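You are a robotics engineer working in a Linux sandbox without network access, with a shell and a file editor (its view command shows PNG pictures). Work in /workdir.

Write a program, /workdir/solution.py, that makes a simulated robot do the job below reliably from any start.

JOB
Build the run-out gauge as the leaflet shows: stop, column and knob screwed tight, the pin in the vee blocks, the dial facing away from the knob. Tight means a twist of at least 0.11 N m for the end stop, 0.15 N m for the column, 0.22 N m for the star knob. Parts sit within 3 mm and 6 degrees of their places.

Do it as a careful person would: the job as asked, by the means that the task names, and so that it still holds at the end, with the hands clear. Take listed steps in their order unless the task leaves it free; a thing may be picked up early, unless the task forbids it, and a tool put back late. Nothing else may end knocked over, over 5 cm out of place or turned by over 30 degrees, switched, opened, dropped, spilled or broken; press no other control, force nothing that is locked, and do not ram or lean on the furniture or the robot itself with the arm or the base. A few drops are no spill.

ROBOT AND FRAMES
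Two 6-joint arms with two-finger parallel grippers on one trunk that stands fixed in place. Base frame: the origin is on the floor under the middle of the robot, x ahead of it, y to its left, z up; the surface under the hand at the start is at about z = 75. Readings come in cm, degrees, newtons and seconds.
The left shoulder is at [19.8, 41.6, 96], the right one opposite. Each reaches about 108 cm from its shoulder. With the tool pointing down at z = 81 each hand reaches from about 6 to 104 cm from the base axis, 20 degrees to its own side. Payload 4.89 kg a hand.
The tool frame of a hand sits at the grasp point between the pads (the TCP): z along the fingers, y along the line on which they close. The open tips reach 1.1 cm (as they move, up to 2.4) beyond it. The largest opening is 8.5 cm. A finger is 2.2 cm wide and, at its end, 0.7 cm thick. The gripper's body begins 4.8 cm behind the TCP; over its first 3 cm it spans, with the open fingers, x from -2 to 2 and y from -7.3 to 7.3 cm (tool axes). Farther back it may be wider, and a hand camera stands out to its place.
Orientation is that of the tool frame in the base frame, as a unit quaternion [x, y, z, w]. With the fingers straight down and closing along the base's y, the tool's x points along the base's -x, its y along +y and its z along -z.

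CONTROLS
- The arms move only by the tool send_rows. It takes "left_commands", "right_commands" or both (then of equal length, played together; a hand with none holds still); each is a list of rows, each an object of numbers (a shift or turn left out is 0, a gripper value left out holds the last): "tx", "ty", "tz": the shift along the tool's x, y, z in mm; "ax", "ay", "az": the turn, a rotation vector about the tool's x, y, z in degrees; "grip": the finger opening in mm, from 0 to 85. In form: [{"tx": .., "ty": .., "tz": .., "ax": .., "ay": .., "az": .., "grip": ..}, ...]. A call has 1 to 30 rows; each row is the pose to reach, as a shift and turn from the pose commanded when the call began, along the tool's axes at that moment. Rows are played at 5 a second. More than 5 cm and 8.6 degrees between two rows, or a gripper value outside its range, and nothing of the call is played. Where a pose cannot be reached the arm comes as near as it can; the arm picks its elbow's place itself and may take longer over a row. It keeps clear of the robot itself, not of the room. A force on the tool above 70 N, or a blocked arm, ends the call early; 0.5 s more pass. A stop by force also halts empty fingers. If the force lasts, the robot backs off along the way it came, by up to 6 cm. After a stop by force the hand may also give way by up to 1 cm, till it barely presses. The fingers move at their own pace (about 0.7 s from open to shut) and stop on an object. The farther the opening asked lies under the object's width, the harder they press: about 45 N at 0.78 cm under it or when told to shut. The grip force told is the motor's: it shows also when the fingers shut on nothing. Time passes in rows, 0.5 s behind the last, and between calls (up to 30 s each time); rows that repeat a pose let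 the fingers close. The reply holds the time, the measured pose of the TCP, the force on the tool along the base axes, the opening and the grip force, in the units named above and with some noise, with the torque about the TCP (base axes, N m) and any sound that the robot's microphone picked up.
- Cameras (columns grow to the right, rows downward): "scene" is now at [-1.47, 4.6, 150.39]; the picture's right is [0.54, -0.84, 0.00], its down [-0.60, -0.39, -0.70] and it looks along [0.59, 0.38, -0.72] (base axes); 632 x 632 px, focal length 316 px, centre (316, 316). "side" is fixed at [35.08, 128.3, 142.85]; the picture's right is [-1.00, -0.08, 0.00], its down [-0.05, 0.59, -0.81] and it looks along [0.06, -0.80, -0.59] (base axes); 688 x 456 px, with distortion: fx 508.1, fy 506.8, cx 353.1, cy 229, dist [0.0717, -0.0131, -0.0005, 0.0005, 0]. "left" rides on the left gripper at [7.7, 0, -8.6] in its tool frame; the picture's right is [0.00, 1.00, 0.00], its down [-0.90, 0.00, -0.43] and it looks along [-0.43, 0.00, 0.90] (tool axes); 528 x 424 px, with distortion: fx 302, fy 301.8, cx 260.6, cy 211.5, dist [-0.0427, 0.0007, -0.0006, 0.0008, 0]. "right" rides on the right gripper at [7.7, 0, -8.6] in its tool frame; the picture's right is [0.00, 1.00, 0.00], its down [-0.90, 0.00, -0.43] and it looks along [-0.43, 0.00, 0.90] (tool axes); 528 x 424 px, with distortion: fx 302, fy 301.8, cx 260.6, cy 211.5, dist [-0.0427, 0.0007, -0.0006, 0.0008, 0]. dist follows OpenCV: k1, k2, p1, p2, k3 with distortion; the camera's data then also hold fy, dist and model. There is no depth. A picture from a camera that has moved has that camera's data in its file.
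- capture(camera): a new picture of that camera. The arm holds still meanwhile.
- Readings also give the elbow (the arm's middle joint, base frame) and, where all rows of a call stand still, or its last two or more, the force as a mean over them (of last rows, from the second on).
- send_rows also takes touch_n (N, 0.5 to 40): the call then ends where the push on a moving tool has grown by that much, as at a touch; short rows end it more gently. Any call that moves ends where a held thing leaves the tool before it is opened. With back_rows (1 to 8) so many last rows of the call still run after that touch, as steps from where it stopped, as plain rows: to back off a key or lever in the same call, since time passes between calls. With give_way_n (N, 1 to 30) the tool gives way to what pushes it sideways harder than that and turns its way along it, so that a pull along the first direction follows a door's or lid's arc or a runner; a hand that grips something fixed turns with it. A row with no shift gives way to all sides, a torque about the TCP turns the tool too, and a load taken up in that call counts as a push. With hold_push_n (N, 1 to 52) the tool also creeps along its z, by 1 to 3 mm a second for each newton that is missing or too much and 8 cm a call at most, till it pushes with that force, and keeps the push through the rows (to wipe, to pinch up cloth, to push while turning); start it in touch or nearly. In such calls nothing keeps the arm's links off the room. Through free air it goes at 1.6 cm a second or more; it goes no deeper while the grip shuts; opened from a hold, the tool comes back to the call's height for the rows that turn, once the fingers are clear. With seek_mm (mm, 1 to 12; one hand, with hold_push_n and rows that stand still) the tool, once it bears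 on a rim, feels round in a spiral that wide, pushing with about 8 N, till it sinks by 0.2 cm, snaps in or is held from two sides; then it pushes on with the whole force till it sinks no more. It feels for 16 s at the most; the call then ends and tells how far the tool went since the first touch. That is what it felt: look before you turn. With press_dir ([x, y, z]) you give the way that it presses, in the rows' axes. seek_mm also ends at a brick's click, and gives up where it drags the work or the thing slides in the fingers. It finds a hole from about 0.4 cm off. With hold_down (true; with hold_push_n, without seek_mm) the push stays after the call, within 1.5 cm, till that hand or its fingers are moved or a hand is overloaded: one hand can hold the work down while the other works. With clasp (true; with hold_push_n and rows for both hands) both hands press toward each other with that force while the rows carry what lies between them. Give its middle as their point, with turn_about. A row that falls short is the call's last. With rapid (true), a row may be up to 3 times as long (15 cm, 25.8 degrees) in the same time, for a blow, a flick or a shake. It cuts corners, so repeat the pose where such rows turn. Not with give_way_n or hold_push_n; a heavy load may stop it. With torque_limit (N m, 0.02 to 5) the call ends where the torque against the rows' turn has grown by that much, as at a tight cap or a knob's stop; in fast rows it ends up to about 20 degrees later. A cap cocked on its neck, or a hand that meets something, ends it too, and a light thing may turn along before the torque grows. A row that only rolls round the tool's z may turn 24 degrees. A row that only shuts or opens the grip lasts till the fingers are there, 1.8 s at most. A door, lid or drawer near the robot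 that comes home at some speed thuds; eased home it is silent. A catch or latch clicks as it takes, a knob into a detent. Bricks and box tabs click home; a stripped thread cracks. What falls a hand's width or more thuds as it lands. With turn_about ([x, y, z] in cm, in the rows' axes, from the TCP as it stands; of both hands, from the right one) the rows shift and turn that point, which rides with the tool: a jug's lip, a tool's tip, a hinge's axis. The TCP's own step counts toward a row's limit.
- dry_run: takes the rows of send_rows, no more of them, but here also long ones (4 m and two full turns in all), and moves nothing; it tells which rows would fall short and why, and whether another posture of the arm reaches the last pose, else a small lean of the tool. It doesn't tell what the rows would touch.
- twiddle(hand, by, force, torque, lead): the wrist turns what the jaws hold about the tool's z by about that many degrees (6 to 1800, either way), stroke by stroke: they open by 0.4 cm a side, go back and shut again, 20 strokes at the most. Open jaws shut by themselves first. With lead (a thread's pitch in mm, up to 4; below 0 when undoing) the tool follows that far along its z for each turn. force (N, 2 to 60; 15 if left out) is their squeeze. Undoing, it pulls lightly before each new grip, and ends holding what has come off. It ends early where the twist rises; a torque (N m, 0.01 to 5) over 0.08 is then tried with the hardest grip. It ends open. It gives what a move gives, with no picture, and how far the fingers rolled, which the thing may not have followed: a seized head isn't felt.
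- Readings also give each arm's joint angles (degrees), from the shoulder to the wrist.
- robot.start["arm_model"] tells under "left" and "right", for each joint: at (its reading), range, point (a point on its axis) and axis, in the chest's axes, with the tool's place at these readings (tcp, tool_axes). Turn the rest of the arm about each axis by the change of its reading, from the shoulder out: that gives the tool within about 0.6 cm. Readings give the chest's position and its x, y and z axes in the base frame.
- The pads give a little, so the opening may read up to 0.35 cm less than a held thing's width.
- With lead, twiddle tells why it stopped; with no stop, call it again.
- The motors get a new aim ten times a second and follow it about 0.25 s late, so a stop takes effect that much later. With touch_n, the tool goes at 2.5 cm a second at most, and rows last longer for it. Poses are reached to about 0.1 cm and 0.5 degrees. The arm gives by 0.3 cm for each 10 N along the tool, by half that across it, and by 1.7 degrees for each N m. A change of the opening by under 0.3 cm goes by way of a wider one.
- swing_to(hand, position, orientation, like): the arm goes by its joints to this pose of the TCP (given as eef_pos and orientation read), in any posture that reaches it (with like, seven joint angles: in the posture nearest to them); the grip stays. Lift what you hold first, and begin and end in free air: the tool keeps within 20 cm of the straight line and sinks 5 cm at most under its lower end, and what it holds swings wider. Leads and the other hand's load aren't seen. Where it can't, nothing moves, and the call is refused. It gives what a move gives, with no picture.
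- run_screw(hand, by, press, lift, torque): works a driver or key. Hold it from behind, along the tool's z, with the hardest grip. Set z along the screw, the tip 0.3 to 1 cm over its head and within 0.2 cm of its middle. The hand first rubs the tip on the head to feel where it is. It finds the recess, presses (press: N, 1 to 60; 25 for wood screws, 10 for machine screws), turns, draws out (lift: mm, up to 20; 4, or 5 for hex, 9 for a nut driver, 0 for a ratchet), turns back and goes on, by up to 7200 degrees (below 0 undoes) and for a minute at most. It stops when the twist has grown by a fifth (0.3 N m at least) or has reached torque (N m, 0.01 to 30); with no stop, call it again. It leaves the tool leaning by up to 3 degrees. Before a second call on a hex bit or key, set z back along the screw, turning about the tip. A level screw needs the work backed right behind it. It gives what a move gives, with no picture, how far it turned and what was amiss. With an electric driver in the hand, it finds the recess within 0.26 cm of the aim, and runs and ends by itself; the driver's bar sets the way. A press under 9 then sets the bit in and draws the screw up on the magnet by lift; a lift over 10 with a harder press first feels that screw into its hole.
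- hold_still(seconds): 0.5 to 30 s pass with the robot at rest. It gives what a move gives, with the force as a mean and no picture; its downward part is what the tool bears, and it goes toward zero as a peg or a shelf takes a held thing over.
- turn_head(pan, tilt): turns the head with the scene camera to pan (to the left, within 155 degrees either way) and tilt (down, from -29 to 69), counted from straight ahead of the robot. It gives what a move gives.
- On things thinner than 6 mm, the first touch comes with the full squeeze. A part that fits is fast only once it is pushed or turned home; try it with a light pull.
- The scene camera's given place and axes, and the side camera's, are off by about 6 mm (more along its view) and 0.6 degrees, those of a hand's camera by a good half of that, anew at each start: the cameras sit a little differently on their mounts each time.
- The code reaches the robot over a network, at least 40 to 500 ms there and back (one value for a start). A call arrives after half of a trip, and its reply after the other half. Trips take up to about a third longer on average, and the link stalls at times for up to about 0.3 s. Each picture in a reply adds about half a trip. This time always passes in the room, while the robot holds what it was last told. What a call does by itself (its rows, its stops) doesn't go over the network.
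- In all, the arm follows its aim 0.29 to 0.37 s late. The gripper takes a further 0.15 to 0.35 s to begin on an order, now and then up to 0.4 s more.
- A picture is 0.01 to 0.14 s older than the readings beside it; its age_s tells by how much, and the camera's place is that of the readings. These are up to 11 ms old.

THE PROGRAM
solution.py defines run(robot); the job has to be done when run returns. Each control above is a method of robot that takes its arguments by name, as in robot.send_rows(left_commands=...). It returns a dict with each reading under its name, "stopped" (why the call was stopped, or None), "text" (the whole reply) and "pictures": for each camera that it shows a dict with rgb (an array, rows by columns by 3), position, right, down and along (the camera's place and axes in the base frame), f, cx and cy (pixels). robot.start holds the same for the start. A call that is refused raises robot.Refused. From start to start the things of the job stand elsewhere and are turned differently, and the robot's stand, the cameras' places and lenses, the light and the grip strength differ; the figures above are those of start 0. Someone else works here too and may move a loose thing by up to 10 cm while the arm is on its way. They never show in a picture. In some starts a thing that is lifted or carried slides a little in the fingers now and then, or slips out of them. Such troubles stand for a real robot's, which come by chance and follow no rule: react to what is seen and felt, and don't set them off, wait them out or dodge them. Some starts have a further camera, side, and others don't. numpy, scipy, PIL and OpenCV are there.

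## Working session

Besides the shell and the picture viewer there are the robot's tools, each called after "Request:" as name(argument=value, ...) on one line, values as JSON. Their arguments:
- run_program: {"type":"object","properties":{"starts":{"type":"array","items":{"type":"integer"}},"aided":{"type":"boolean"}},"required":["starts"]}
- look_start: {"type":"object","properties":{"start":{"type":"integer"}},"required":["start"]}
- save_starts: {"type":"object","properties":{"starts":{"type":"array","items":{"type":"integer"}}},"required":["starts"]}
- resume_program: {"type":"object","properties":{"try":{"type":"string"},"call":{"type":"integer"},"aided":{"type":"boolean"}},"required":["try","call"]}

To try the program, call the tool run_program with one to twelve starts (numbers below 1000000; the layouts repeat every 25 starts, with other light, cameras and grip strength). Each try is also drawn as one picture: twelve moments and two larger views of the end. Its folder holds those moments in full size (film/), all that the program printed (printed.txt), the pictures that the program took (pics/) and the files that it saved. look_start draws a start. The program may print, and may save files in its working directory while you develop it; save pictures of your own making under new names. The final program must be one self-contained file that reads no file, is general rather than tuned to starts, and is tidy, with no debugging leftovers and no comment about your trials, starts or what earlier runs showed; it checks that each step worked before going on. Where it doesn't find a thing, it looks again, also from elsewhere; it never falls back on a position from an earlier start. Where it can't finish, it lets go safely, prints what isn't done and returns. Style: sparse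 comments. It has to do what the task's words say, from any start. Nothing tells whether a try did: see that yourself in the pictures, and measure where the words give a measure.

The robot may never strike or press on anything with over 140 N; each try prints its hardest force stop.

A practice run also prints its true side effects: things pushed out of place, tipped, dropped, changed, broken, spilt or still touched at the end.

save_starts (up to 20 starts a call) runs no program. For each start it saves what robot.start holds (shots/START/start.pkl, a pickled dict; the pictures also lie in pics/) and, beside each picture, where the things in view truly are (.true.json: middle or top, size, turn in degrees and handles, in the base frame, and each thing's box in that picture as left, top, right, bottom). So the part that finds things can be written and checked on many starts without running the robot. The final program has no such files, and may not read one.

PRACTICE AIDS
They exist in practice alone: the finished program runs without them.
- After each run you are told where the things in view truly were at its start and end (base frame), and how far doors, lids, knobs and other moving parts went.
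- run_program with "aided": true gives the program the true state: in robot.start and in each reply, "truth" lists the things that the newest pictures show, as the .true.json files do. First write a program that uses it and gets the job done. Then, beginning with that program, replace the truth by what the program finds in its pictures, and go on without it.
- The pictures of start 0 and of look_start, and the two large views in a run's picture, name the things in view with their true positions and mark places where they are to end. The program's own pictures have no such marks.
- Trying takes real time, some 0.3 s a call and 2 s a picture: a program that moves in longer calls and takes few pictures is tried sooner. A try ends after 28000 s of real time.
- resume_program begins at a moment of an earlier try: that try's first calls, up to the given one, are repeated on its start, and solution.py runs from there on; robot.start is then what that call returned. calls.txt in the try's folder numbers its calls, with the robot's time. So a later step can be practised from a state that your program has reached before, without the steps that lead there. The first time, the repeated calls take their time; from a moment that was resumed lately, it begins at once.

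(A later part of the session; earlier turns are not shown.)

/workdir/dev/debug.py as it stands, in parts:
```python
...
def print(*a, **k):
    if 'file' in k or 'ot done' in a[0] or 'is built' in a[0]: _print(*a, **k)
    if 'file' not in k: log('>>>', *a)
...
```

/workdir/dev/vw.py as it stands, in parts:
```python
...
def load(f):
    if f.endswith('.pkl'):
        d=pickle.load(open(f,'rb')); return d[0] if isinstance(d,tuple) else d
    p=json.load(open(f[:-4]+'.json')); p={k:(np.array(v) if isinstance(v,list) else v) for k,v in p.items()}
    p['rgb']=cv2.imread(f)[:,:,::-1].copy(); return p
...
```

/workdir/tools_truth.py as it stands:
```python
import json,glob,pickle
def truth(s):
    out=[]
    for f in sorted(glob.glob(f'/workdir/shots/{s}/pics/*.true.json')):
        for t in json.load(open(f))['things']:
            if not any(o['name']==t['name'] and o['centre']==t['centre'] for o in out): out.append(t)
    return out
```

```bash
cd /workdir && awk '/PART dial/{f=1} f' runs/020_start10/log.txt | cut -c1-250 | head -70
```

```text
 381   1163 ==== PART dial indicator (50.18 -1.10 75.00 y-41.4 t0.0) seat (50.26 46.66 87.44 y146.3 t90.0) cpu 238
 381   1163   plan left grip 0 tilt 30 (50.39 -0.86 77.59 y-131.4 t150.0) seat (50.86 46.54 87.44 y-168.7 t90.0)
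 384   1172   view 72 left (52.52 1.69 83.78 y-131.7 t150.0)
 384   1172   nearby dial indicator r 1.2 score 0.56 0.56 (50.18 -1.10 75.00 y-41.4 t0.0) -> (50.24 -1.09 75.00 y-38.0 t0.0) TRUE c[49.2, -2.4, 75.8] z[75.0, 76.6] y-37 t90 d[1.04 1.31 0.  ]
 384   1172   plan left grip 0 tilt 30 (50.43 -0.84 77.59 y-128.0 t150.0) seat (50.86 46.54 87.44 y-168.7 t90.0)
 386   1179     send_rows {'touch_n': 8} |  | pos [50.66, -0.61, 77.97] F [0.2, -0.5, 0.2] M [-0.01, -0.02, 0.01] gap 5.8
 392   1186   took dial indicator gap 4.35 F [ 0.8 -0.2  0.5] grip 31.0
 394   1194     send_rows {} | row 22 (left): the held thing left the tool | pos [55.53, 34.33, 88.77] F [1.0, -0.5, -0.4] M [0.06, 0.04, -0.07] gap 0.0
 394   1194 >>> With the dial indicator: stopped in row 22 (left hand): the held thing left the tool; the commanded pose is now the measured one.
 398   1201   view 73 left (54.58 33.78 87.72 y-148.5 t177.3)
 401   1206   view 74 left (54.83 35.35 87.64 y131.4 t177.5)
 401   1206   sweep dial indicator [73, 74] ['0.10 (44.34 35.54 79.10 y-121.8 t180.0)', '0.07 (50.25 34.96 79.10 y-42.2 t180.0)', '0.06 (51.68 23.36 75.00 y33.6 t0.0)']
 401   1206   inspect dial indicator [55.53 34.33 88.77] False None
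 404   1221   view 75 left (51.63 35.16 94.35 y171.1 t174.6)
 404   1221   sweep dial indicator [75] ['0.29 (55.06 20.16 76.60 y70.7 t180.0)', '0.22 (55.37 19.92 76.60 y-172.5 t180.0)', '0.14 (56.14 18.45 76.60 y62.8 t180.0)']
 407   1240   view 76 left (53.87 19.76 87.72 y-164.0 t177.7)
 410   1245   view 77 left (54.64 21.06 87.72 y115.8 t177.1)
 410   1245   sweep dial indicator [76, 77] ['0.17 (55.74 20.25 76.60 y75.3 t180.0)', '0.17 (55.77 20.37 75.00 y-103.1 t0.0)', '0.13 (55.36 20.64 75.00 y9.8 t0.0)']
 410   1245   inspect dial indicator [55.06 20.16 75.8 ] False None
 410   1245   sweep dial indicator [75] []
 413   1271   view 78 left (51.27 38.77 94.45 y176.1 t174.7)
 413   1271   sweep dial indicator [78] []
 416   1288   view 79 left (48.00 28.56 94.32 y-117.5 t174.7)
 416   1288   sweep dial indicator [79] []
 419   1307   view 80 left (53.58 40.52 94.35 y-149.5 t174.5)
 419   1307   sweep dial indicator [80] []
 422   1317   view 81 left (49.08 44.22 96.89 y-176.8 t174.4)
 422   1317   sweep dial indicator [81] []
 425   1328   view 82 left (43.13 40.29 96.90 y177.4 t174.8)
 425   1328   sweep dial indicator [82] []
 428   1339   view 83 left (41.71 34.85 94.42 y168.6 t174.2)
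 428   1339   sweep dial indicator [83] []
 431   1350   view 84 left (54.97 47.50 94.27 y170.2 t174.6)
 431   1350   sweep dial indicator [84] []
 434   1360   view 85 left (44.81 45.70 96.95 y-174.7 t174.3)
 434   1360   sweep dial indicator [85] []
 437   1371   view 86 left (50.81 48.10 96.77 y-172.4 t174.6)
 437   1371   sweep dial indicator [86] []
 440   1383   view 87 left (69.47 36.07 94.20 y174.8 t174.3)
 440   1383   sweep dial indicator [87] []
 443   1391   view 88 left (35.46 38.13 94.72 y172.6 t174.7)
 443   1391   sweep dial indicator [88] []
 446   1403   view 89 left (46.59 49.50 97.01 y-169.7 t174.5)
 446   1403   sweep dial indicator [89] []
 449   1418   view 90 left (69.91 32.37 94.21 y171.6 t174.7)
 449   1418   sweep dial indicator [90] []
 452   1428   view 91 left (53.73 30.91 94.31 y-118.4 t174.4)
 452   1428   sweep dial indicator [91] ['0.18 (48.05 33.81 79.10 y72.3 t180.0)', '0.15 (59.14 18.30 76.60 y61.8 t180.0)']
 455   1442   view 92 left (46.85 33.41 90.22 y-151.0 t177.7)
 458   1447   view 93 left (47.15 34.94 90.19 y129.2 t177.5)
 458   1447   sweep dial indicator [92, 93] ['0.09 (47.64 34.02 77.50 y-118.4 t0.0)', '0.08 (51.31 23.89 76.60 y-152.7 t180.0)', '0.07 (51.31 23.92 75.00 y26.9 t0.0)']
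 458   1447   inspect dial indicator [48.05 33.81 78.3 ] False None
 458   1447   sweep dial indicator [91] ['0.20 (74.96 20.39 76.60 y5.1 t180.0)', '0.15 (59.14 18.30 76.60 y61.8 t180.0)']
 461   1470   view 94 left (73.90 20.03 87.75 y-157.3 t177.4)
 464   1475   view 95 left (73.17 23.51 92.61 y122.8 t177.5)
 464   1475   sweep dial indicator [94, 95] []
 464   1475   inspect dial indicator [74.96 20.39 75.8 ] False None
 464   1475   sweep dial indicator [91] ['0.15 (59.14 18.30 76.60 y61.8 t180.0)', '0.14 (51.27 20.49 76.60 y-106.0 t180.0)']
 467   1496   view 96 left (55.98 36.44 94.31 y-81.8 t174.7)
 467   1496   sweep dial indicator [96] ['0.14 (56.70 44.09 77.50 y-138.1 t0.0)']
 470   1509   view 97 left (47.61 28.73 94.38 y-122.6 t174.4)
 470   1509   sweep dial indicator [97] ['0.18 (72.80 66.92 76.60 y173.9 t180.0)']
 473   1524   view 98 left (71.95 66.43 87.74 y-149.5 t177.3)
 476   1528   view 99 left (71.63 67.35 87.66 y160.8 t177.6)
 476   1528   sweep dial indicator [98, 99] ['0.17 (72.37 67.06 76.60 y178.8 t180.0)', '0.13 (72.35 67.04 75.00 y-0.9 t0.0)']
 476   1528   inspect dial indicator [72.8  66.92 75.8 ] False None
 476   1528   sweep dial indicator [97] []
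 479   1546   view 100 left (47.81 38.38 96.88 y-109.9 t174.3)
 479   1546   sweep dial indicator [100] ['0.07 (42.35 39.13 79.10 y-27.9 t180.0)']
 482   1556   view 101 left (51.85 40.35 96.89 y-107.3 t174.6)
```

```bash
cd /workdir && cat dev/show.py; python3 dev/show.py 020_start10 75 76 77 91; sed -n 1,75p runs/020_start8/log.txt | grep -v "  view" | cut -c1-200 | head -60
```

```text
# show.py RUN n n n ... [-z] : views with overlays of the believed poses
exec(open('/workdir/dev/lib.py').read())
run_=sys.argv[1]; ns=[int(a) for a in sys.argv[2:] if a[0]!='-']; ims=[]
for n in ns:
    v=lv(glob.glob(f'/workdir/runs/*{run_}/v{n:03d}.pkl')[0]); f=bench_at(v)
    z='-z' in sys.argv; k=3 if z else 1 if len(ns)>4 else 2
    im=overlay(v,[] if '-r' in sys.argv else [(t.shape,t.pose) for t in f.known(f.leaflet)],k,flip=False)
    if z: im=im[90*k:350*k,130*k:390*k]
    im=np.ascontiguousarray(im[::-1,::-1]); cv2.putText(im,str(n),(5,20),0,.7,(255,255,0),2); ims.append(im)
c=min(len(ims),3 if len(ns)>4 else 2)
while len(ims)%c: ims.append(0*ims[0])
cv2.imwrite('/workdir/pics/show.png',np.vstack([np.hstack(ims[i:i+c]) for i in range(0,len(ims),c)])[...,::-1])
  26     54   nearby leaflet r 8 score 0.21 0.21 (77.03 37.63 75.00 y-88.7 t0.0) -> (76.71 37.79 75.00 y-88.0 t0.0) TRUE c[76.3, 37.7, 88.3] z[75.0, 101.5] y-88 t0 d[ 0.41  0.09 -0.05]
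  26     54   sweep base [1] ['0.12 (48.09 70.78 75.00 y-85.3 t0.0)', '0.11 (83.37 90.68 75.00 y56.9 t0.0)', '0.10 (56.66 54.89 75.00 y175.6 t0.0)']
  26     54   sweep base [2] ['0.35 (53.56 45.69 75.00 y92.7 t0.0)']
  32     73   sweep base [7, 8] ['0.37 (53.48 45.72 75.00 y92.8 t0.0)', '0.11 (57.34 53.37 75.00 y-178.4 t0.0)', '0.06 (57.19 51.17 75.00 y13.9 t0.0)']
  32     73   inspect base [53.56 45.69 76.4 ] True (53.48 45.72 75.00 y92.8 t0.0)
  62    122   base (53.48 45.72 75.00 y92.8 t0.0) -> (53.58 45.66 75.03 y93.1 t0.0)
  62    122 CAL left 16 [-0.17  0.23  0.11] [ 0.23  0.21 -0.09] (53.58 45.66 75.03 y93.1 t0.0)
  62    122   nearby leaflet r 2 score 0.26 0.26 (76.71 37.79 75.00 y-88.0 t0.0) -> (76.87 37.77 75.00 y-88.2 t0.0) TRUE c[76.3, 37.7, 88.3] z[75.0, 101.5] y-88 t0 d[ 0.57  0.07 -0.05]
  62    122   sweep parts holder [1] ['0.08 (58.09 81.95 75.00 y-172.1 t0.0)', '0.06 (58.29 81.50 75.00 y12.3 t0.0)', '0.04 (54.05 81.18 75.00 y8.4 t0.0)']
  62    122   sweep parts holder [2] ['0.24 (52.05 9.51 75.00 y-84.5 t0.0)', '0.20 (52.32 9.71 75.00 y91.6 t0.0)', '0.08 (57.92 2.91 75.00 y-12.8 t0.0)']
  68    138   sweep parts holder [19, 20] ['0.39 (52.49 9.34 75.00 y-87.8 t0.0)', '0.26 (52.49 9.36 75.00 y92.4 t0.0)', '0.19 (52.36 12.32 75.00 y92.4 t0.0)']
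  68    138   inspect parts holder [52.05  9.51 77.6 ] True (52.49 9.34 75.00 y-87.8 t0.0)
  68    138   sweep dial indicator [1] ['0.17 (61.50 61.04 75.00 y87.3 t0.0)', '0.13 (56.81 59.12 75.00 y86.9 t0.0)', '0.13 (61.55 61.08 75.00 y-9.5 t0.0)']
  74    179   sweep dial indicator [21, 22] ['0.12 (62.81 60.79 75.00 y51.6 t0.0)']
  74    179   inspect dial indicator [61.5  61.04 75.8 ] False None
  74    179   sweep dial indicator [1] ['0.13 (56.81 59.12 75.00 y86.9 t0.0)', '0.13 (40.24 37.18 75.00 y8.2 t0.0)']
  74    179   sweep dial indicator [2] []
  74    179   sweep dial indicator [3] []
  74    179   sweep dial indicator [4] ['0.10 (57.93 25.19 75.00 y161.3 t0.0)', '0.10 (57.91 25.05 75.00 y-150.2 t0.0)', '0.08 (57.77 24.86 75.00 y82.8 t0.0)']
  74    179   sweep dial indicator [5] ['0.17 (58.05 25.42 75.00 y11.5 t0.0)', '0.14 (58.18 25.27 75.00 y121.9 t0.0)']
  80    218   sweep dial indicator [23, 24] ['0.11 (57.99 25.03 75.00 y121.0 t0.0)']
  80    218   inspect dial indicator [58.05 25.42 75.8 ] False None
  80    218   sweep dial indicator [5] []
  80    218   sweep dial indicator [6] ['0.08 (57.82 59.69 75.00 y131.3 t0.0)']
  83    244   sweep dial indicator [25] []
  86    255   sweep dial indicator [26] []
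  89    263   sweep dial indicator [27] []
  92    275   sweep dial indicator [28] ['0.14 (60.73 40.61 77.50 y-127.9 t0.0)']
  95    284   sweep dial indicator [29] []
  98    293   sweep dial indicator [30] []
 101    304   sweep dial indicator [31] []
 104    315   sweep dial indicator [32] []
 107    323   sweep dial indicator [33] []
 110    332   sweep dial indicator [34] []
 113    339   sweep dial indicator [35] []
 116    351   sweep dial indicator [36] []
 119    364   sweep dial indicator [37] ['0.07 (67.19 75.06 75.00 y-12.3 t0.0)']
```

View /workdir/pics/show.png

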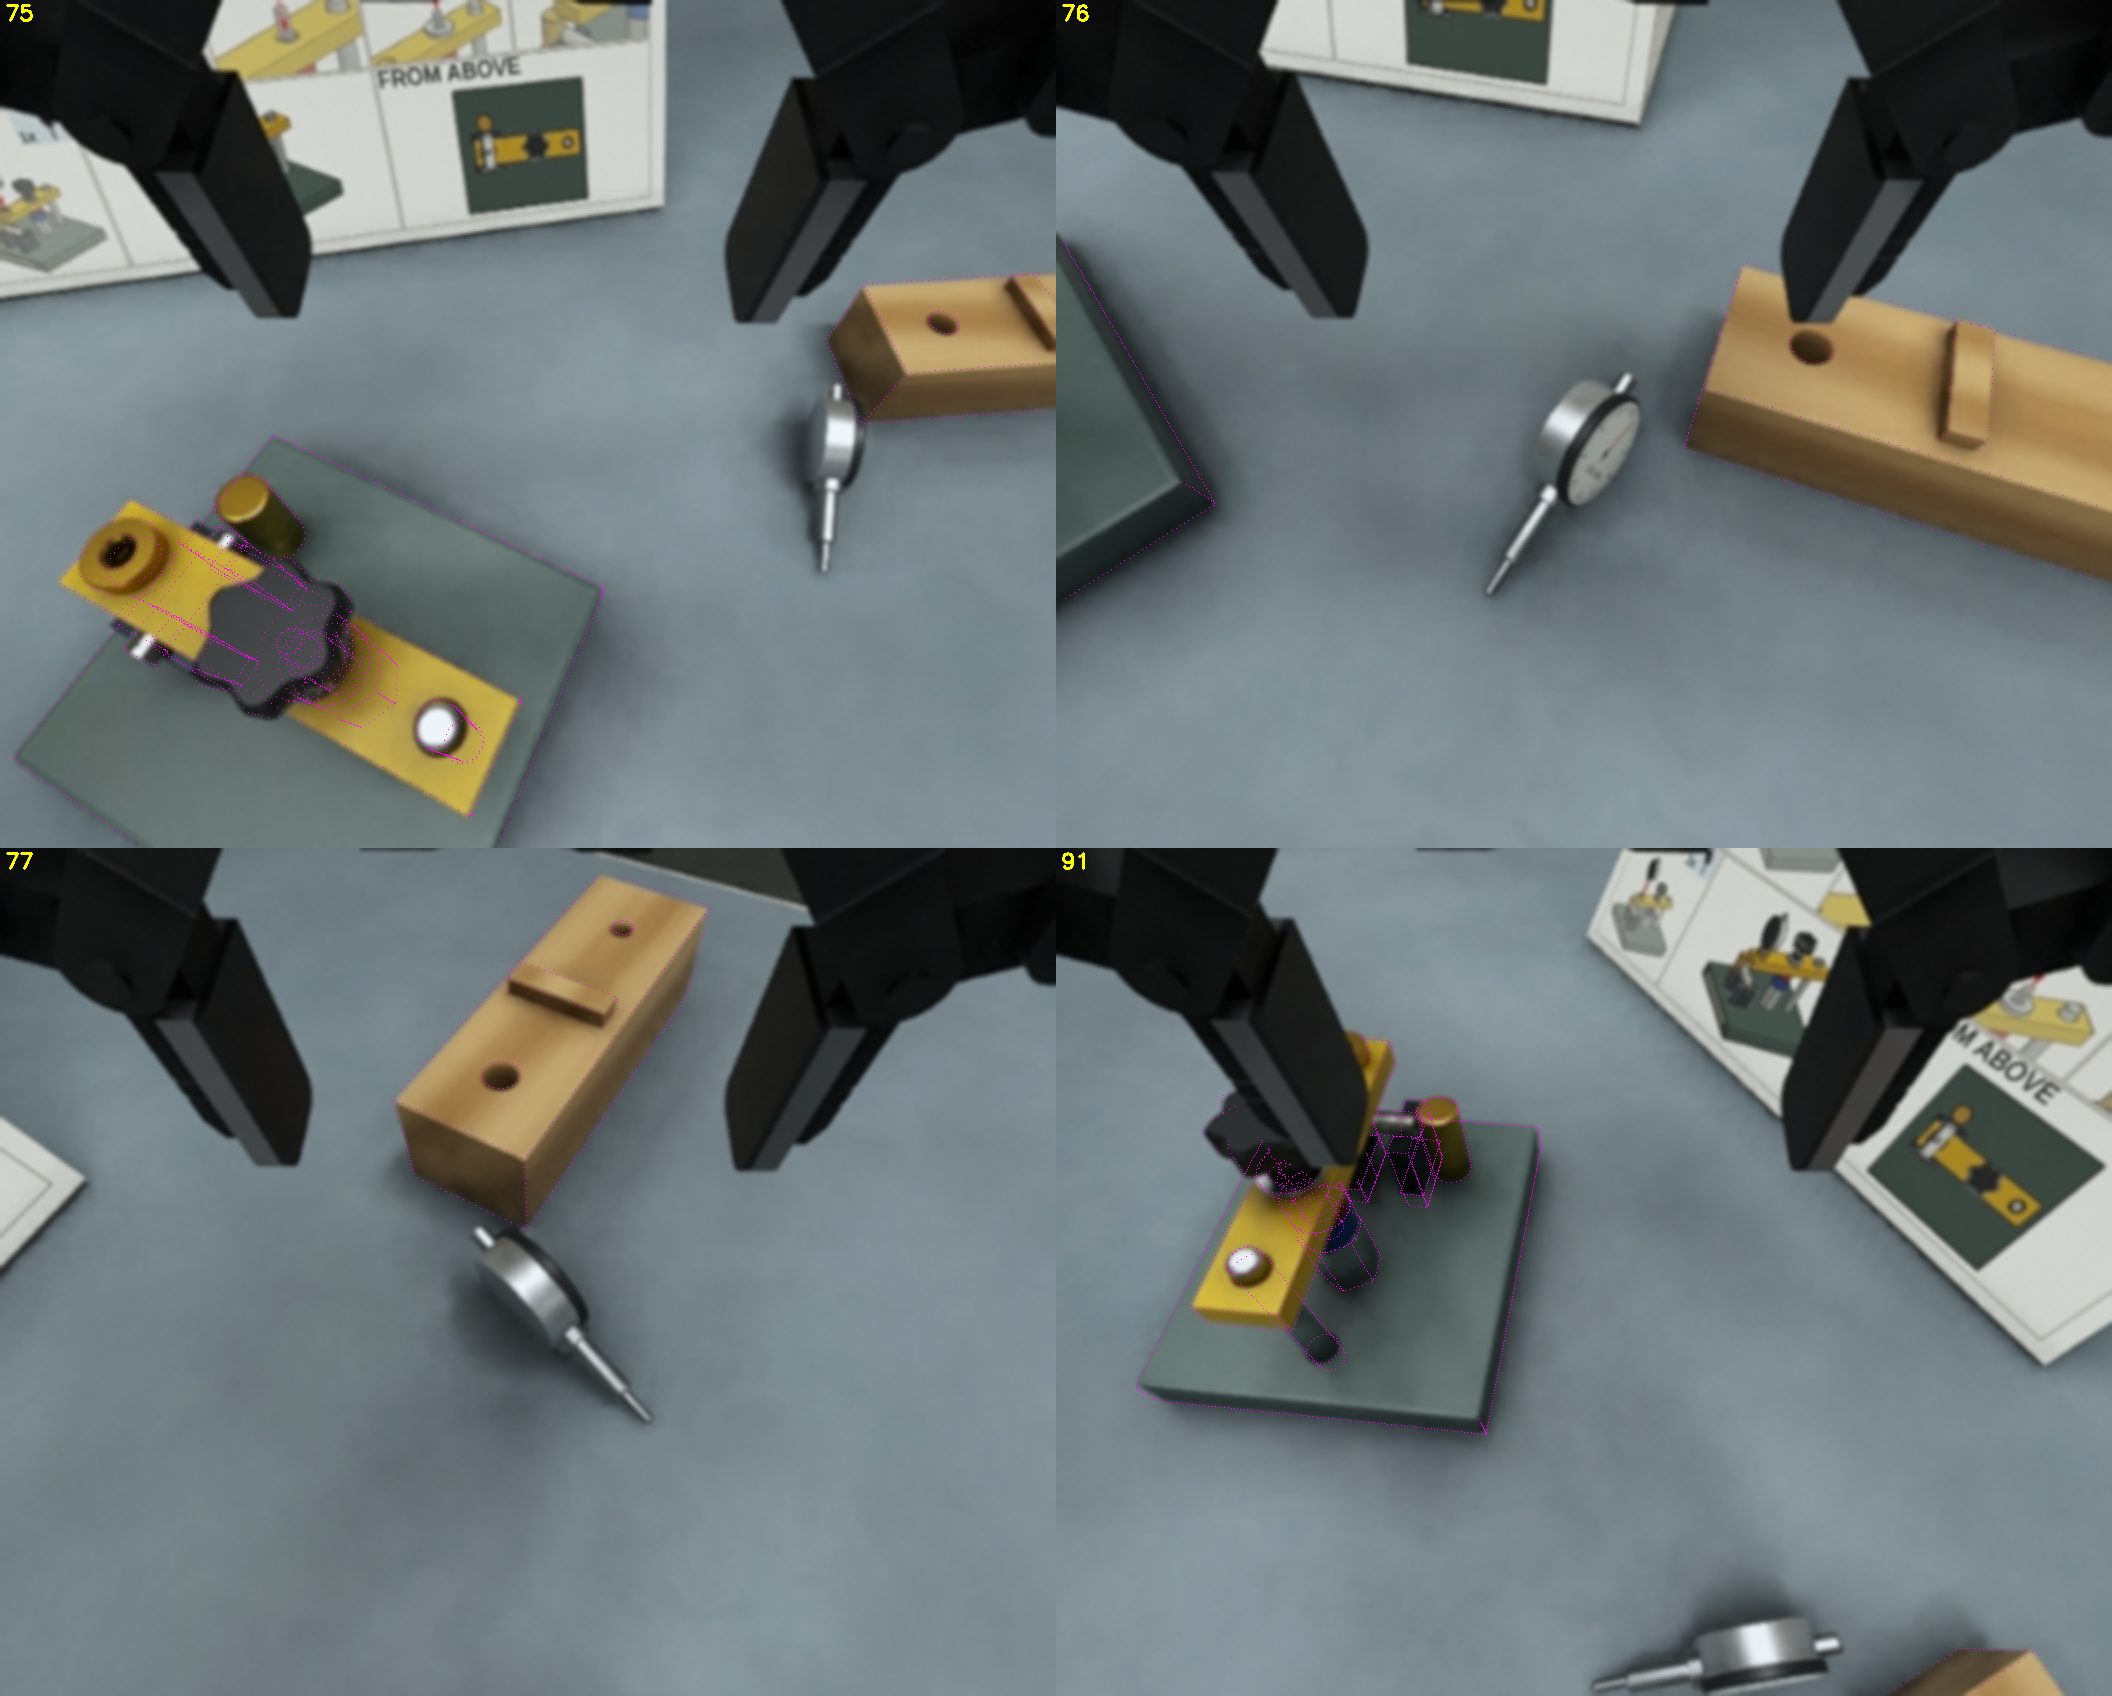

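```bash
cd /workdir && cat dev/lib.py && cat > /tmp/q.py <<'EOF'
exec(open('/workdir/dev/lib.py').read())
x=pickle.load(open('runs/020_start10/v076.pkl','rb')); print([t for t in x[5] if 'dial' in t['name']])
for fn in sorted(glob.glob('runs/020_start8/v*.pkl')):
    x=pickle.load(open(fn,'rb')); T=[t for t in x[5] or [] if 'dial' in t['name']]
    if T: print(fn[-8:-4], x[7], np.round(x[1][:3,3]), T[0].get('box'), end=' | ')
EOF
python3 /tmp/q.py
```

```text
import glob,pickle,time,sys,json
sys.path[:0]=['/workdir','/workdir/dev']
for _p in sorted(glob.glob('/workdir/src/p*.py')): exec(compile(open(_p).read(),_p,'exec'))
from tools_truth import truth
from vw import sheet
np.set_printoptions(suppress=True,precision=2,linewidth=160)
def lv(f,mount=np.eye(4)):
    d=pickle.load(open(f,'rb'))
    if d[0]['rgb'].ndim<3: d[0]['rgb']=cv2.imdecode(d[0]['rgb'],1)
    v=View(*d[:3],d[3] if len(d)>3 else mount)
    if len(d)>4: v.things,v.truth,v.table,v.side,v.held,v.edges=d[4:10]
    return v
def bench_at(v):
    class R: start={}
    f=Fitter(R); f.edges=v.edges if isinstance(v.edges,dict) else dict(zip(('front','right'),v.edges))
    for t,(n,P,fit_) in zip([f.base,f.holder,f.leaflet]+f.parts,v.things): t.pose=P; t.fitted=fit_
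    return f
def overlay(v,items,scale=2,crop=None,flip=True):
    im=cv2.resize(v.rgb.astype(np.uint8),None,fx=scale,fy=scale,interpolation=cv2.INTER_CUBIC); D=v.depths([]); A=[]
    for shape,T in items:
        i,uv,n=v.outline(shape,T,D); A.append(uv)
        for p in (uv+.5)*scale-.5: cv2.circle(im,(int(round(p[0])),int(round(p[1]))),1 if scale>3 else 0,(255,0,255),-1)
    if crop and len(np.vstack(A)):
        A=np.vstack(A); lo=np.maximum((A.min(0)-crop)*scale,0).astype(int); hi=((A.max(0)+crop)*scale).astype(int); im=im[lo[1]:hi[1],lo[0]:hi[0]]
    return np.ascontiguousarray(im[::-1,::-1]) if flip and v.tool is not None else im
def tpose(t):
    T=slide(*t['centre'][:2],t['yaw'],t['foot_top_z'][0])
    if t['name']=='dial indicator': T=T@frame([0,1.65,0])
    if t['name']=='setting pin': T=T@frame([0,0,.6],rot(X,90))
    return T
def yaw(T): return heading(T[:3,0])
[{'name': 'dial indicator', 'centre': [53.5, 20.3, 76.6], 'size': [4.4, 1.6, 9.1], 'yaw': -41.0, 'tilt': 71, 'foot_top_z': [73.0, 80.2]}]
v001 left [ 30.  66. 102.] None | v002 left [ 29.  37. 102.] None | v003 left [ 31.   9. 102.] None | v004 left [ 54.  11. 102.] None | v005 left [ 50.  37. 102.] None | v006 left [ 53.  67. 102.] None | v007 left [50. 43. 95.] None | v008 left [50. 49. 95.] None | v009 left [ 45.  45. 103.] None | v010 left [57. 46. 87.] None | v011 left [50. 46. 87.] None | v012 left [58. 46. 87.] None | v013 left [52. 47. 87.] None | v014 left [56. 46. 87.] None | v015 left [52. 44. 87.] None | v016 left [51. 45. 87.] None | v017 left [58. 45. 87.] None | v018 left [54. 40. 98.] None | v019 left [47.  9. 95.] None | v020 left [51. 14. 95.] None | v021 left [61. 60. 88.] None | v022 left [61. 62. 88.] None | v023 left [57. 25. 88.] None | v024 left [58. 26. 88.] None | v025 left [51.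 37. 94.] None | v026 left [57. 38. 94.] None | v027 left [45. 37. 94.] None | v028 left [66. 41. 95.] None | v029 left [63. 38. 94.] None | v030 left [41. 39. 94.] None | v031 left [53. 28. 94.] None | v032 left [62. 44. 94.] None | v033 left [63. 32. 94.] None | v034 left [62. 47. 95.] None | v035 left [40. 44. 94.] None | v036 left [37. 37. 95.] None | v037 left [53. 33. 94.] None | v038 left [59. 34. 95.] None | v039 left [47. 33. 94.] None | v040 left [61. 37. 94.] None | v041 left [65. 34. 95.] None | v042 left [58. 44. 95.] None | v043 left [58. 46. 95.] None | v044 left [43. 35. 94.] None | v045 left [55. 24. 94.] None | v046 left [65. 39. 94.] None | v047 left [61. 78. 88.] None | v048 left [60. 79. 88.] None | v049 left [60. 39. 90.] None | v050 left [60. 41. 90.] None | v051 left [53. 46. 95.] None | v052 left [53. 47. 95.] None | v053 left [65. 28. 94.] None | v054 left [62. 43. 94.] None | v055 left [44. 41. 94.] None | v056 left [45. 48. 90.] None | v057 left [45. 50. 90.] None | v058 left [45. 39. 90.] None | v059 left [46. 40. 90.] None | v060 left [39. 33. 94.] None | v061 left [54. 41. 94.] None | v062 left [60. 41. 94.] None | v063 left [48. 41. 94.] None | v064 left [61. 45. 94.] None | v065 left [66. 41. 94.] None | v066 left [43. 42. 94.] None | v067 left [65. 47. 95.] None | v068 left [59. 52. 90.] None | v069 left [59. 53. 90.] None | v070 left [66. 36. 94.] None | v071 left [57. 29. 94.] None | v072 left [61. 51. 94.] None | v073 left [42. 37. 88.] None | v074 left [42. 38. 88.] None | v075 left [43. 48. 94.] None | v076 left [40. 41. 94.] None | v077 left [57. 59. 86.] None | v078 left [59. 42. 86.] None | v079 left [58. 42. 89.] None | v080 left [62. 60. 88.] None | v081 left [52. 46. 85.] None | v082 left [47. 27. 81.] None | v083 left [46. 27.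 88.] None | v084 left [47. 28. 88.] None | v085 left [47. 27. 88.] None | v086 left [52. 46. 85.] None | v087 left [52. 46. 91.] None | v088 left [52. 46. 91.] None | v089 left [52. 45. 90.] None | v090 left [52. 15. 91.] None | v091 left [48. 46. 89.] None | v092 left [48. 45. 92.] None | v093 left [43. 70. 87.] None | v094 left [59. 44. 85.] None | v095 left [58. 44. 88.] None | v096 left [53. 70. 87.] None | v097 left [58. 48. 84.] None | v098 left [58. 48. 88.] None | v099 left [41. 60. 85.] None | v100 left [58. 46. 86.] None | v101 left [58. 44. 90.] None | v102 left [41. 37. 85.] None | v103 left [52. 46. 91.] None | v104 left [52. 45. 90.] None | v105 left [40. 48. 85.] None | v106 left [52. 46. 91.] None | v107 left [52. 45. 91.] None | v108 left [54. 52. 94.] None | v109 left [49. 48. 94.] None | v110 left [50. 42. 94.] None | v111 left [55. 40. 94.] None | v112 left [56. 81. 84.] None | v113 left [53. 46. 91.] None | v114 left [53. 46. 93.] None | v115 left [52. 10. 89.] None | v116 left [52. 46. 90.] None | v117 left [52. 45. 94.] None | v118 left [58. 25. 85.] None | v119 left [52. 46. 92.] None | v120 left [52. 46. 96.] None | v121 left [45.  1. 86.] None | v122 left [59. 46. 90.] None | v123 left [58. 46. 94.] None | v124 left [51. 38. 94.] None | v125 left [55. 41. 97.] None | v126 left [49. 43. 97.] None | v127 left [57. 38. 94.] None | v128 left [45. 37. 94.] None | v129 left [52. 45. 97.] None | v130 left [62. 44. 95.] None | v131 left [44. 45. 97.] None | v132 left [63. 38. 94.] None | v133 left [41. 39. 94.] None | v134 left [57. 47. 97.] None | v135 left [63. 32. 94.] None | v136 left [50. 48. 97.] None | v137 left [62. 45. 94.] None | v138 left [53. 33. 95.] None | v139 left [55. 39. 97.] None | v140 left [59. 33. 94.] None | v141 left [47. 33. 94.]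 None | v142 left [51. 41. 97.] None | v143 left [61. 37. 94.] None | v144 left [59. 41. 97.] None | v145 left [59. 39. 90.] None | v146 left [59. 41. 90.] None | v147 left [65. 34. 94.] None | v148 left [63. 37. 88.] None | v149 left [64. 38. 88.] None | v150 left [48. 43. 97.] None | v151 left [43. 35. 94.] None | v152 left [46. 37. 90.] None | v153 left [46. 39. 90.] None | v154 left [56. 45. 97.] None | v155 left [66. 40. 94.] None | v156 left [65. 28. 94.] None | v157 left [43. 40. 94.] None | v158 left [45. 49. 90.] None | v159 left [45. 50. 90.] None | v160 left [54. 41. 94.] None | v161 left [51. 45. 97.] None | v162 left [58. 43. 97.] None | v163 left [55. 47. 97.] None | v164 left [48. 41. 94.] None | v165 left [61. 45. 94.] None | v166 left [47. 47. 97.] None | v167 left [59. 49. 97.] None | v168 left [66. 42. 94.] None | v169 left [43. 42. 94.] None | v170 left [51. 51. 97.] None | v171 left [65. 47. 94.] None | v172 left [66. 36. 94.] None | v173 left [57. 53. 97.] None | 
```

```bash
cd /workdir && sed -n 1,365p src/p2*.py
```

```text
# ---------------------------------------------------------------- seeing

BINS = 8


class Shape(Solid):
    """A solid with the edges that a camera can see: outlines, creases and marks (loop, normal of its face)."""

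    def __init__(self, pieces, marks=(), pitch=.2, painted=None):
        super().__init__(pieces)
        edges = [(a, b, n, n, True) for loop, n in marks for a, b in zip(loop, np.roll(loop, -1, 0))]
        marked = len(edges)
        for hull in self.hulls:
            normals = hull.equations[:, :3]
            for i, (triangle, neighbours) in enumerate(zip(hull.simplices, hull.neighbors)):
                for k, j in enumerate(neighbours):
                    bend = normals[i] @ normals[j]
                    if j > i and bend < .9999:
                        edges.append((*hull.points[np.delete(triangle, k)], normals[i], normals[j], bend < .55))
        rows = []
        for k, (a, b, n1, n2, sharp) in enumerate(edges):
            length = norm(b - a)
            n = max(1, round(length / pitch))
            rows += [np.r_[a + (b - a) * (i + .5) / n, (b - a) / length, n1, n2, sharp, k < marked, length / n / pitch]
                     for i in range(n)]
        rows = np.array(rows)
        self.points, self.tangents, self.face1, self.face2 = np.split(rows[:, :12], 4, 1)
        self.sharp, self.marked = rows[:, 12] > 0, rows[:, 13] > 0
        self.weights = np.minimum(rows[:, 14], 1.5) * np.where(self.marked, 1.5, 1)
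        self.cloud = self.surface(.4 if self.radius < 8 else .6 if self.radius < 15 else 1.2)
        inner = np.vstack([p.mean(0) + .65 * (Solid([p]).surface(self.radius / 6) - p.mean(0)) for p in painted or pieces])
        self.inner = inner[np.random.default_rng(0).permutation(len(inner))[:24]]
        self.seen_from = {}

    def edges(self, eye):
        sight = eye - self.points
        front1, front2 = (self.face1 * sight).sum(1) > 0, (self.face2 * sight).sum(1) > 0
        i = np.flatnonzero((front1 ^ front2) | (self.sharp & front1))
        return i[~self.hides(self.points[i], eye)]

    def shares(self, i, eye):
        """The weights of edge samples, the less the more they are foreshortened."""
        return self.weights[i] * norm(np.cross(self.tangents[i], unit(eye - self.points[i])), axis=1)

    def sketch(self, eye, count=64):
        """An even sample of the edges and points just outside the outline, kept for like lines of sight."""
        key = tuple(np.round(unit(eye - self.centre) * 9))
        if key not in self.seen_from:
            i = self.edges(eye)
            total = np.cumsum(self.shares(i, eye))
            i = i[np.searchsorted(total, (np.arange(count) + .5) / count * total[-1])]
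            sight, out = unit(self.points[i] - eye), self.face1[i] + self.face2[i]
            beside = self.points[i] + .6 * unit(out - sight * (out * sight).sum(1, keepdims=True))
            self.seen_from[key] = i, beside[~self.hides(beside + 30 * sight, eye, -.2)][::2]
        return self.seen_from[key]


def printed(brightness, window=np.ones((15, 15))):
    paper, ink = cv2.dilate(brightness, window), cv2.erode(brightness, window)
    return ramp(paper, -.1, .15) * ramp(paper - ink, .15, .35)


TINTS = {
    'table': lambda r, g, b: ramp(np.hypot(r - g, b - g), .09, .05) * ramp(g, -1.1, -.8),
    'green': lambda r, g, b: (.6 + .4 * ramp(g - b, .02, .05)) * ramp(g - r, -.05, -.01),
    'print': lambda r, g, b: printed(g) * ramp(g, -.4, 0),
    'wood': lambda r, g, b: ramp(r - b, .25, .5) * ramp(r - g, .1, .2),
    'yellow': lambda r, g, b: ramp(g - b - 1.2 * (r - g), .1, .3) * ramp(r - g, 0, .1),
    'blue': lambda r, g, b: ramp(b - r, .2, .6),
    'red': lambda r, g, b: ramp(r - g, .4, .8),
    'black': lambda r, g, b: ramp(np.maximum(r, b), -.15, -.55),
    'steel': lambda r, g, b: ramp(abs(r - b), .6, .4) * ramp(g, -1.3, -.9),
}


class View:
    """A picture freed of lens distortion. Colours are taken relative to the table's."""

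    def __init__(self, picture, tool=None, gap=None, mount=np.eye(4), links=()):
        self.tool = tool
        self.K = np.array([[picture['f'], 0, picture['cx'] - .5],
                           [0, picture.get('fy', picture['f']), picture['cy'] - .5], [0, 0, 1]])
        self.height, self.width = picture['rgb'].shape[:2]
        maps = cv2.initUndistortRectifyMap(self.K, np.array(picture.get('dist', np.zeros(5)), float), None, self.K,
                                           (self.width, self.height), cv2.CV_32FC1)
        rgb = cv2.remap(picture['rgb'].astype(np.float32), *maps, cv2.INTER_CUBIC, borderMode=cv2.BORDER_REPLICATE)
        self.rgb = cv2.GaussianBlur(rgb, (0, 0), .7).clip(0, 255)
        self.given = frame(picture['position'], np.c_[picture['right'], picture['down'], picture['along']])
        self.remount(mount)
        self.free = np.zeros((self.height, self.width), np.uint8)
        self.free[3:-3, 3:-3] = 1
        if tool is not None:
            self.free[-14:] = 0
            for piece in finger_pieces(gap):
                piece[:, 2] = np.maximum(piece[:, 2], -8)
                outline = cv2.convexHull(self.project(apply(tool, piece)).clip(-900, 1500).astype(np.int32))
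                cv2.fillConvexPoly(self.free, outline, 0)
                cv2.polylines(self.free, [outline], True, 0, 16 if (mount == np.eye(4)).all() else 3)
        for point in links:
            depth = (point - self.eye) @ self.pose[:3, 2]
            if depth > .6 * norm(point - self.eye):
                centre = self.project(point).clip(-3000, 3000).astype(int).tolist()
                cv2.circle(self.free, centre, int(8 * self.K[0, 0] * norm(point - self.eye) / depth ** 2), 0, -1)
        self.table = np.median(self.rgb[self.free > 0], axis=0)
        self.cache = {}

    def remount(self, mount):
        self.pose = self.given @ mount
        self.eye, self.matrix = self.pose[:3, 3], self.pose[:3, :3] @ self.K.T

    def project(self, points):
        h = (points - self.eye) @ self.matrix
        return h[..., :2] / np.maximum(h[..., 2:], .5)

    def pixel(self, uv):
        u, v = (uv + .5).astype(np.int32).T
        return (v.clip(0, self.height - 1) * self.width + u.clip(0, self.width - 1)).T

    def scale(self, point):
        return self.K[0, 0] / max((point - self.eye) @ self.pose[:3, 2], 5)

    def depths(self, things):
        """For each pixel, how far one can see past the fingers and these things."""
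        depth = np.where(self.free > 0, np.float32(1e3), np.float32(-1e3))
        for thing in things:
            eye, rays = apply(inv(thing.pose), self.eye), inv(self.matrix) @ thing.pose[:3, :3]
            if (apply(thing.pose, thing.shape.centre) - self.eye) @ self.pose[:3, 2] < -thing.shape.radius:
                continue
            for piece, planes in zip(thing.shape.pieces, np.split(thing.shape.planes, thing.shape.first[1:])):
                h = (apply(thing.pose, piece) - self.eye) @ self.matrix
                uv = h[:, :2] / h[:, 2:] if h[:, 2].min() > 1 else np.array([[0, 0], [self.width, self.height]])
                u0, v0 = np.clip(uv.min(0), 0, [self.width, self.height]).astype(int)
                u1, v1 = np.clip(uv.max(0) + 2, 0, [self.width, self.height]).astype(int)
                u, v = np.arange(u0, u1, dtype=np.float32), np.arange(v0, v1, dtype=np.float32)[:, None]
                enter, leave = np.zeros((v1 - v0, u1 - u0), np.float32), np.float32(1e3)
                for (a, b, c), outside in zip((planes[:, :3] @ rays.T).tolist(), (planes[:, :3] @ eye + planes[:, 3]).tolist()):
                    closing = -(a * u + b * v + c)
                    t = outside / np.maximum(closing, 1e-6) if outside > 0 else outside / np.minimum(closing, -1e-6)
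                    enter, leave = (np.maximum(enter, t), leave) if outside > 0 else (enter, np.minimum(leave, t))
                window = depth[v0:v1, u0:u1]
                np.minimum(window, np.where(enter < leave, enter, 1e3), out=window)
        return depth.ravel()

    def shows(self, points, depths):
        return (points - self.eye) @ self.pose[:3, 2] < depths[self.pixel(self.project(points))] + .15

    def balance(self, spots, things=()):
        """Takes the table's colour from these spots on it."""
        points = spots[self.shows(spots, self.depths(things))]
        if len(points) > 20:
            self.table = np.median(self.rgb.reshape(-1, 3)[self.pixel(self.project(points))], axis=0)
            self.cache = {}

    def tint(self, name):
        """For each pixel, how well it suits a colour, in percent."""
        if name not in self.cache:
            logs = np.log((cv2.GaussianBlur(self.rgb, (0, 0), .8) + 6) / (self.table + 6))
            self.cache[name] = (100 * TINTS[name](*cv2.split(logs))).astype(np.int8).ravel()
        return self.cache[name]

    def response(self, spread):
        """For each edge direction and pixel, how surely such an edge lies within the spread, in percent."""
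        spread = min((0, 1, 2, 3, 5, 8), key=lambda s: abs(s - spread))
        if spread not in self.cache:
            rgb = self.rgb / np.float32(self.table.mean())
            gx, gy = cv2.Sobel(rgb, -1, 1, 0, scale=1 / 8), cv2.Sobel(rgb, -1, 0, 1, scale=1 / 8)
            xx, xy, yy = [(a * b).mean(2) for a, b in ((gx, gx), (gx, gy), (gy, gy))]
            size = np.sqrt(xx + yy)
            crest = ramp(size / (cv2.dilate(size, np.ones((3, 3))) + 1e-6), .6, .9) * ramp(size, .008, .05)
            normal = np.arctan2(2 * xy, xx - yy) / 2
            maps = []
            for k in range(BINS):
                edge = crest * ramp(abs(np.cos(normal - k * np.pi / BINS)), .8, .97)
                near = cv2.dilate(edge, cv2.getStructuringElement(cv2.MORPH_ELLIPSE, (2 * spread + 1,) * 2))
                near = cv2.GaussianBlur(near, (0, 0), .5 + .3 * spread)
                maps.append((100 * near - 60 * cv2.blur(near, (21 + 6 * spread,) * 2)).round().astype(np.int8).ravel())
            self.cache[spread] = np.array(maps)
        return self.cache[spread]

    def trace(self, shape, T, i):
        """Pixels and normals of edge samples."""
        points = apply(T, shape.points[i])
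        uv = self.project(points)
        along = unit(self.project(points + .02 * shape.tangents[i] @ T[:3, :3].T) - uv)
        return uv, np.c_[-along[:, 1], along[:, 0]]

    def outline(self, shape, T, depths):
        i = shape.edges(apply(inv(T), self.eye))
        i = i[self.shows(apply(T, shape.points[i]), depths)]
        return (i, *self.trace(shape, T, i))

    def snap(self, uv, normals, reach):
        """Offset and strength of the likeliest edge along each normal."""
        d = np.arange(-reach - 1, reach + 1.01, .5)
        q = (uv[:, None] + normals[:, None] * d[:, None]).astype(np.float32)
        profile = cv2.remap(self.rgb, q[..., 0], q[..., 1], cv2.INTER_LINEAR)
        slope = norm(profile[:, 2:] - profile[:, :-2], axis=2)
        d, middle, rows = d[2:-2], slope[:, 1:-1], np.arange(len(uv))
        peak = (middle >= slope[:, :-2]) & (middle >= slope[:, 2:])
        j = (peak * np.sqrt(middle) * np.exp(-.85 * (d / reach) ** 2)).argmax(1)
        a, b, c = slope[rows, j], slope[rows, j + 1], slope[rows, j + 2]
        return d[j] + (.25 * (a - c) / np.minimum(a - 2 * b + c, -1e-3)).clip(-.5, .5), peak[rows, j] * ramp(b, 2, 16)

    def roughness(self, T, radius, z):
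        """How much the brightness changes along a cylinder about this height, on the side that faces the camera."""
        facing = heading(apply(inv(T), self.eye))
        rim = np.array([rot(Z, facing + a) @ X for a in range(-60, 61, 8)]) * radius
        uv = self.project(apply(T, rim[:, None] + np.outer(z + np.arange(-.35, .36, .07), Z))).astype(np.float32)
        if not self.free.ravel()[self.pixel(uv)].all():
            return np.nan
        shade = np.log(cv2.remap(self.rgb, uv[..., 0], uv[..., 1], cv2.INTER_LINEAR).mean(2) + 25)
        return ((shade[:, 4:] - 2 * shade[:, 2:-2] + shade[:, :-4]) ** 2).mean()

    def match(self, shape, tint, T, shifts, slack, depths):
        """For each shift of the pose: the share of its edges in view, and how well edges, colour and ground agree."""
        i, beside = shape.sketch(apply(inv(T), self.eye))
        normals = self.trace(shape, T, i)[1]
        bins = np.round(np.arctan2(normals[:, 1], normals[:, 0]) / np.pi * BINS).astype(int) % BINS
        h = ((apply(T, np.r_[shape.points[i], shape.inner, beside]) - self.eye) @ self.matrix).astype(np.float32)
        h = h + (shifts @ self.matrix).astype(np.float32)[:, None]
        pixel = self.pixel(h[..., :2] / np.maximum(h[..., 2:], .5))
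        n, m = len(i), len(i) + len(shape.inner)
        seen, ground = h[:, :m, 2] < depths[pixel[:, :m]] + .15, (depths[pixel[:, m:]] > 500) & (T[2, 3] < TABLE + 5)
        edges = self.response(slack * self.scale(T[:3, 3]))[bins, pixel[:, :n]] * seen[:, :n] * np.float32(.01)
        mean = edges.sum(1) / (seen[:, :n].sum(1) + 1)
        facing = np.cos((bins[:, None] - np.arange(BINS)) * np.pi / BINS) ** 6
        weakest = ((edges @ facing + mean[:, None]) / (seen[:, :n] @ facing + 1)).min(1)
        colour = (self.tint(tint)[pixel[:, n:m]] * seen[:, n:]).sum(1) / 100 / (seen[:, n:].sum(1) + .5)
        bare = ((self.tint('table')[pixel[:, m:]] * ground).sum(1) / 100 + 3) / (ground.sum(1) + 3)
        share = seen[:, :n].mean(1)
        return share, ((mean + weakest) / 2).clip(0) * ramp(colour, -.1, .6) * ramp(bare, -.1, .75) * ramp(share, -1.5, .9)


def rate(sights, shape, tint, T, shifts=np.zeros((1, 3)), slack=.05, least_seen=.45):
    """How well a shape at this pose, and at its shifts, explains the views; sights are (view, depths)."""
    total, weight = np.zeros(len(shifts)), np.zeros(len(shifts))
    centre = apply(T, shape.centre)
    for view, depths in sights:
        uv, scale = view.project(centre), view.scale(centre)
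        if (abs(uv - view.K[:2, 2]) < view.K[:2, 2] + (shape.radius + 3) * scale).all():
            share, score = view.match(shape, tint, T, shifts, slack, depths)
            share = share ** 2 * min(1, scale * shape.radius / 16)
            total, weight = total + share * score, weight + share
    return total / np.maximum(weight, least_seen)


def exposure(sights, shape, T):
    """The largest share of a shape's edges that one of the views would show."""
    return max((view.match(shape, 'table', T, np.zeros((1, 3)), .05, depths)[0][0] for view, depths in sights), default=0)


def promising(sights, shape, tint, rest, spots):
    """The spots over which the views show the right colour, with edges all round."""
    middle = spots + apply(rest, shape.centre) * Z
    votes, shown = np.zeros(len(spots)), np.zeros(len(spots))
    for view, depths in sights:
        seen = view.shows(middle, depths)
        if seen.any():
            size = int(np.clip(view.scale(middle[seen].mean(0)) * min(shape.radius, 3), 3, 41))
            likely = cv2.blur(ramp(view.tint(tint), 40, 70).reshape(view.height, -1).astype(np.float32), (size, size))
            if shape.radius < 8:
                for edges in view.response(1).reshape(BINS // 2, 2, view.height, -1) > 40:
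                    likely *= cv2.dilate(edges.any(0).astype(np.uint8), np.ones((2 * size + 3,) * 2))
            votes += seen * ramp(likely.ravel()[view.pixel(view.project(middle))], .1, .3)
            shown += seen
    return spots[votes > .6 * shown]


def scan(sights, shape, tint, rests, spots, step, keep):
    """The best few poses among these rest poses, centred over these spots."""
    tiles, found = np.unique(spots[:, :2] // max(5, step * 12), axis=0, return_inverse=True)[1].ravel(), []
    for k in np.unique(tiles):
        tile = spots[tiles == k]
        centre = tile.mean(0)
        clearest = sorted(sights, key=lambda s: -s[0].shows(tile + Z, s[1]).mean() * s[0].scale(centre))[:3]
        for rest in rests:
            T = shifted(rest, centre - apply(rest, shape.centre) * [1, 1, 0])
            scores = rate(clearest if shape.radius < 8 else sights, shape, tint, T, tile - centre, step * .6)
            found.append((scores.max(), shifted(T, tile[scores.argmax()] - centre)))
    best = []
    for score, T in sorted(found, key=lambda f: -f[0]):
        if score > .05 and len(best) < keep and all(distance(T, B) > 3 * step or turn_between(T, B) > 40 for B in best):
            best.append(T)
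    return best


def fit(scene, sigma, reaches=(6, 4, 3, 2, 2)):
    """Least-squares match of edges. scene(x) lists (view, depths, shape, pose); sigma bounds each unknown."""
    sigma = np.array(sigma, float)
    x = np.zeros(len(sigma))
    for reach in reaches:
        samples = []
        for k, (view, depths, shape, T) in enumerate(scene(x)):
            i, uv, normals = view.outline(shape, T, depths)
            if len(i):
                offset, strength = view.snap(uv, normals, reach)
                samples.append((k, i, uv + normals * offset[:, None], normals, strength * shape.shares(i, apply(inv(T), view.eye))))
        if not samples:
            break

        def misfit(x):
            items = scene(x)
            return np.concatenate([((items[k][0].project(apply(items[k][3], items[k][2].points[i])) - edge) * normals).sum(1)
                                   for k, i, edge, normals, _ in samples])

        strength, start = np.concatenate([s[4] for s in samples]), misfit(x)
        J = np.array([(misfit(x + e * 1e-3) - start) / 1e-3 for e in np.eye(len(x))]).T
        change = 0 * x
        for k in range(6):
            w = strength / (1 + ((start + J @ change) / max(.5, reach * .6 ** (k + 1))) ** 2)
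            change = np.linalg.solve(J.T @ (J * w[:, None]) + np.diag(sigma ** -2), -J.T @ (w * start) - x / sigma ** 2)
        x = x + change
    return x


def refine(sights, shape, T, reaches=(4, 3, 2, 2), sigma=(1, 1, 10)):
    """The pose shifted and turned on its support, to suit the views."""
    centre = apply(T, shape.centre)

    def moved(x):
        return about(centre, slide(*x)) @ T

    return moved(fit(lambda x: [(view, depths, shape, moved(x)) for view, depths in sights], sigma, reaches))


def sharpen(sights, shape, tint, T, step, swing):
    """The best of a fine grid of poses round this one, refined."""
    centre, shifts = apply(T, shape.centre), disc((0, 0), step, step / 4.01) * [1, 1, 0]
    poses = [about(centre, spin(a)) @ T for a in np.linspace(-swing, swing, 7 if swing else 1)]
    scores = np.array([rate(sights, shape, tint, P, shifts, step / 6) for P in poses])
    k, j = np.unravel_index(scores.argmax(), scores.shape)
    return refine(sights, shape, shifted(poses[k], shifts[j]), (3, 2, 2))


def search(sights, shape, tint, rests, spots, step, keep=6):
    """Likely poses as (score, pose)."""
    swing = .8 * turn_between(*rests[:2]) if len(rests) > 1 else 0
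    poses = [sharpen(sights, shape, tint, T, step, swing) for T in scan(sights, shape, tint, rests, spots, step, keep)]
    return [(rate(sights, shape, tint, T)[0], T) for T in poses]


def table_edge(sights, origin, outward, distances):
    """The nearest long straight edge at the table's height, as (normal, offset), or None."""
    lines = []
    for turn in range(-21, 22):
        normal = rot(Z, turn) @ outward
        along = np.cross(Z, normal)
        points = origin + distances[:, None, None] * normal + np.arange(-33, 34, 1.5)[:, None] * along
        total, count = 0, 12
        for view, depths in sights:
            uv = view.project(points)
            du, dv = np.moveaxis(view.project(points + .1 * along) - uv, -1, 0)
            bins = np.round(np.arctan2(du, -dv) / np.pi * BINS).astype(int) % BINS
            seen = view.shows(points, depths)
            total = total + (view.response(2)[bins, view.pixel(uv)] * seen).sum(1) / 100
            count = count + seen.sum(1)
        lines += [(score, d, normal) for score, d in zip(total / count, distances)]
    best = max(line[0] for line in lines)
    if best < .2:
        return None
    nearest = min(d for score, d, _ in lines if score > .7 * best)
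    _, d, normal = max((line for line in lines if line[1] < nearest + 1), key=lambda line: line[0])
    return normal, origin @ normal + d
```

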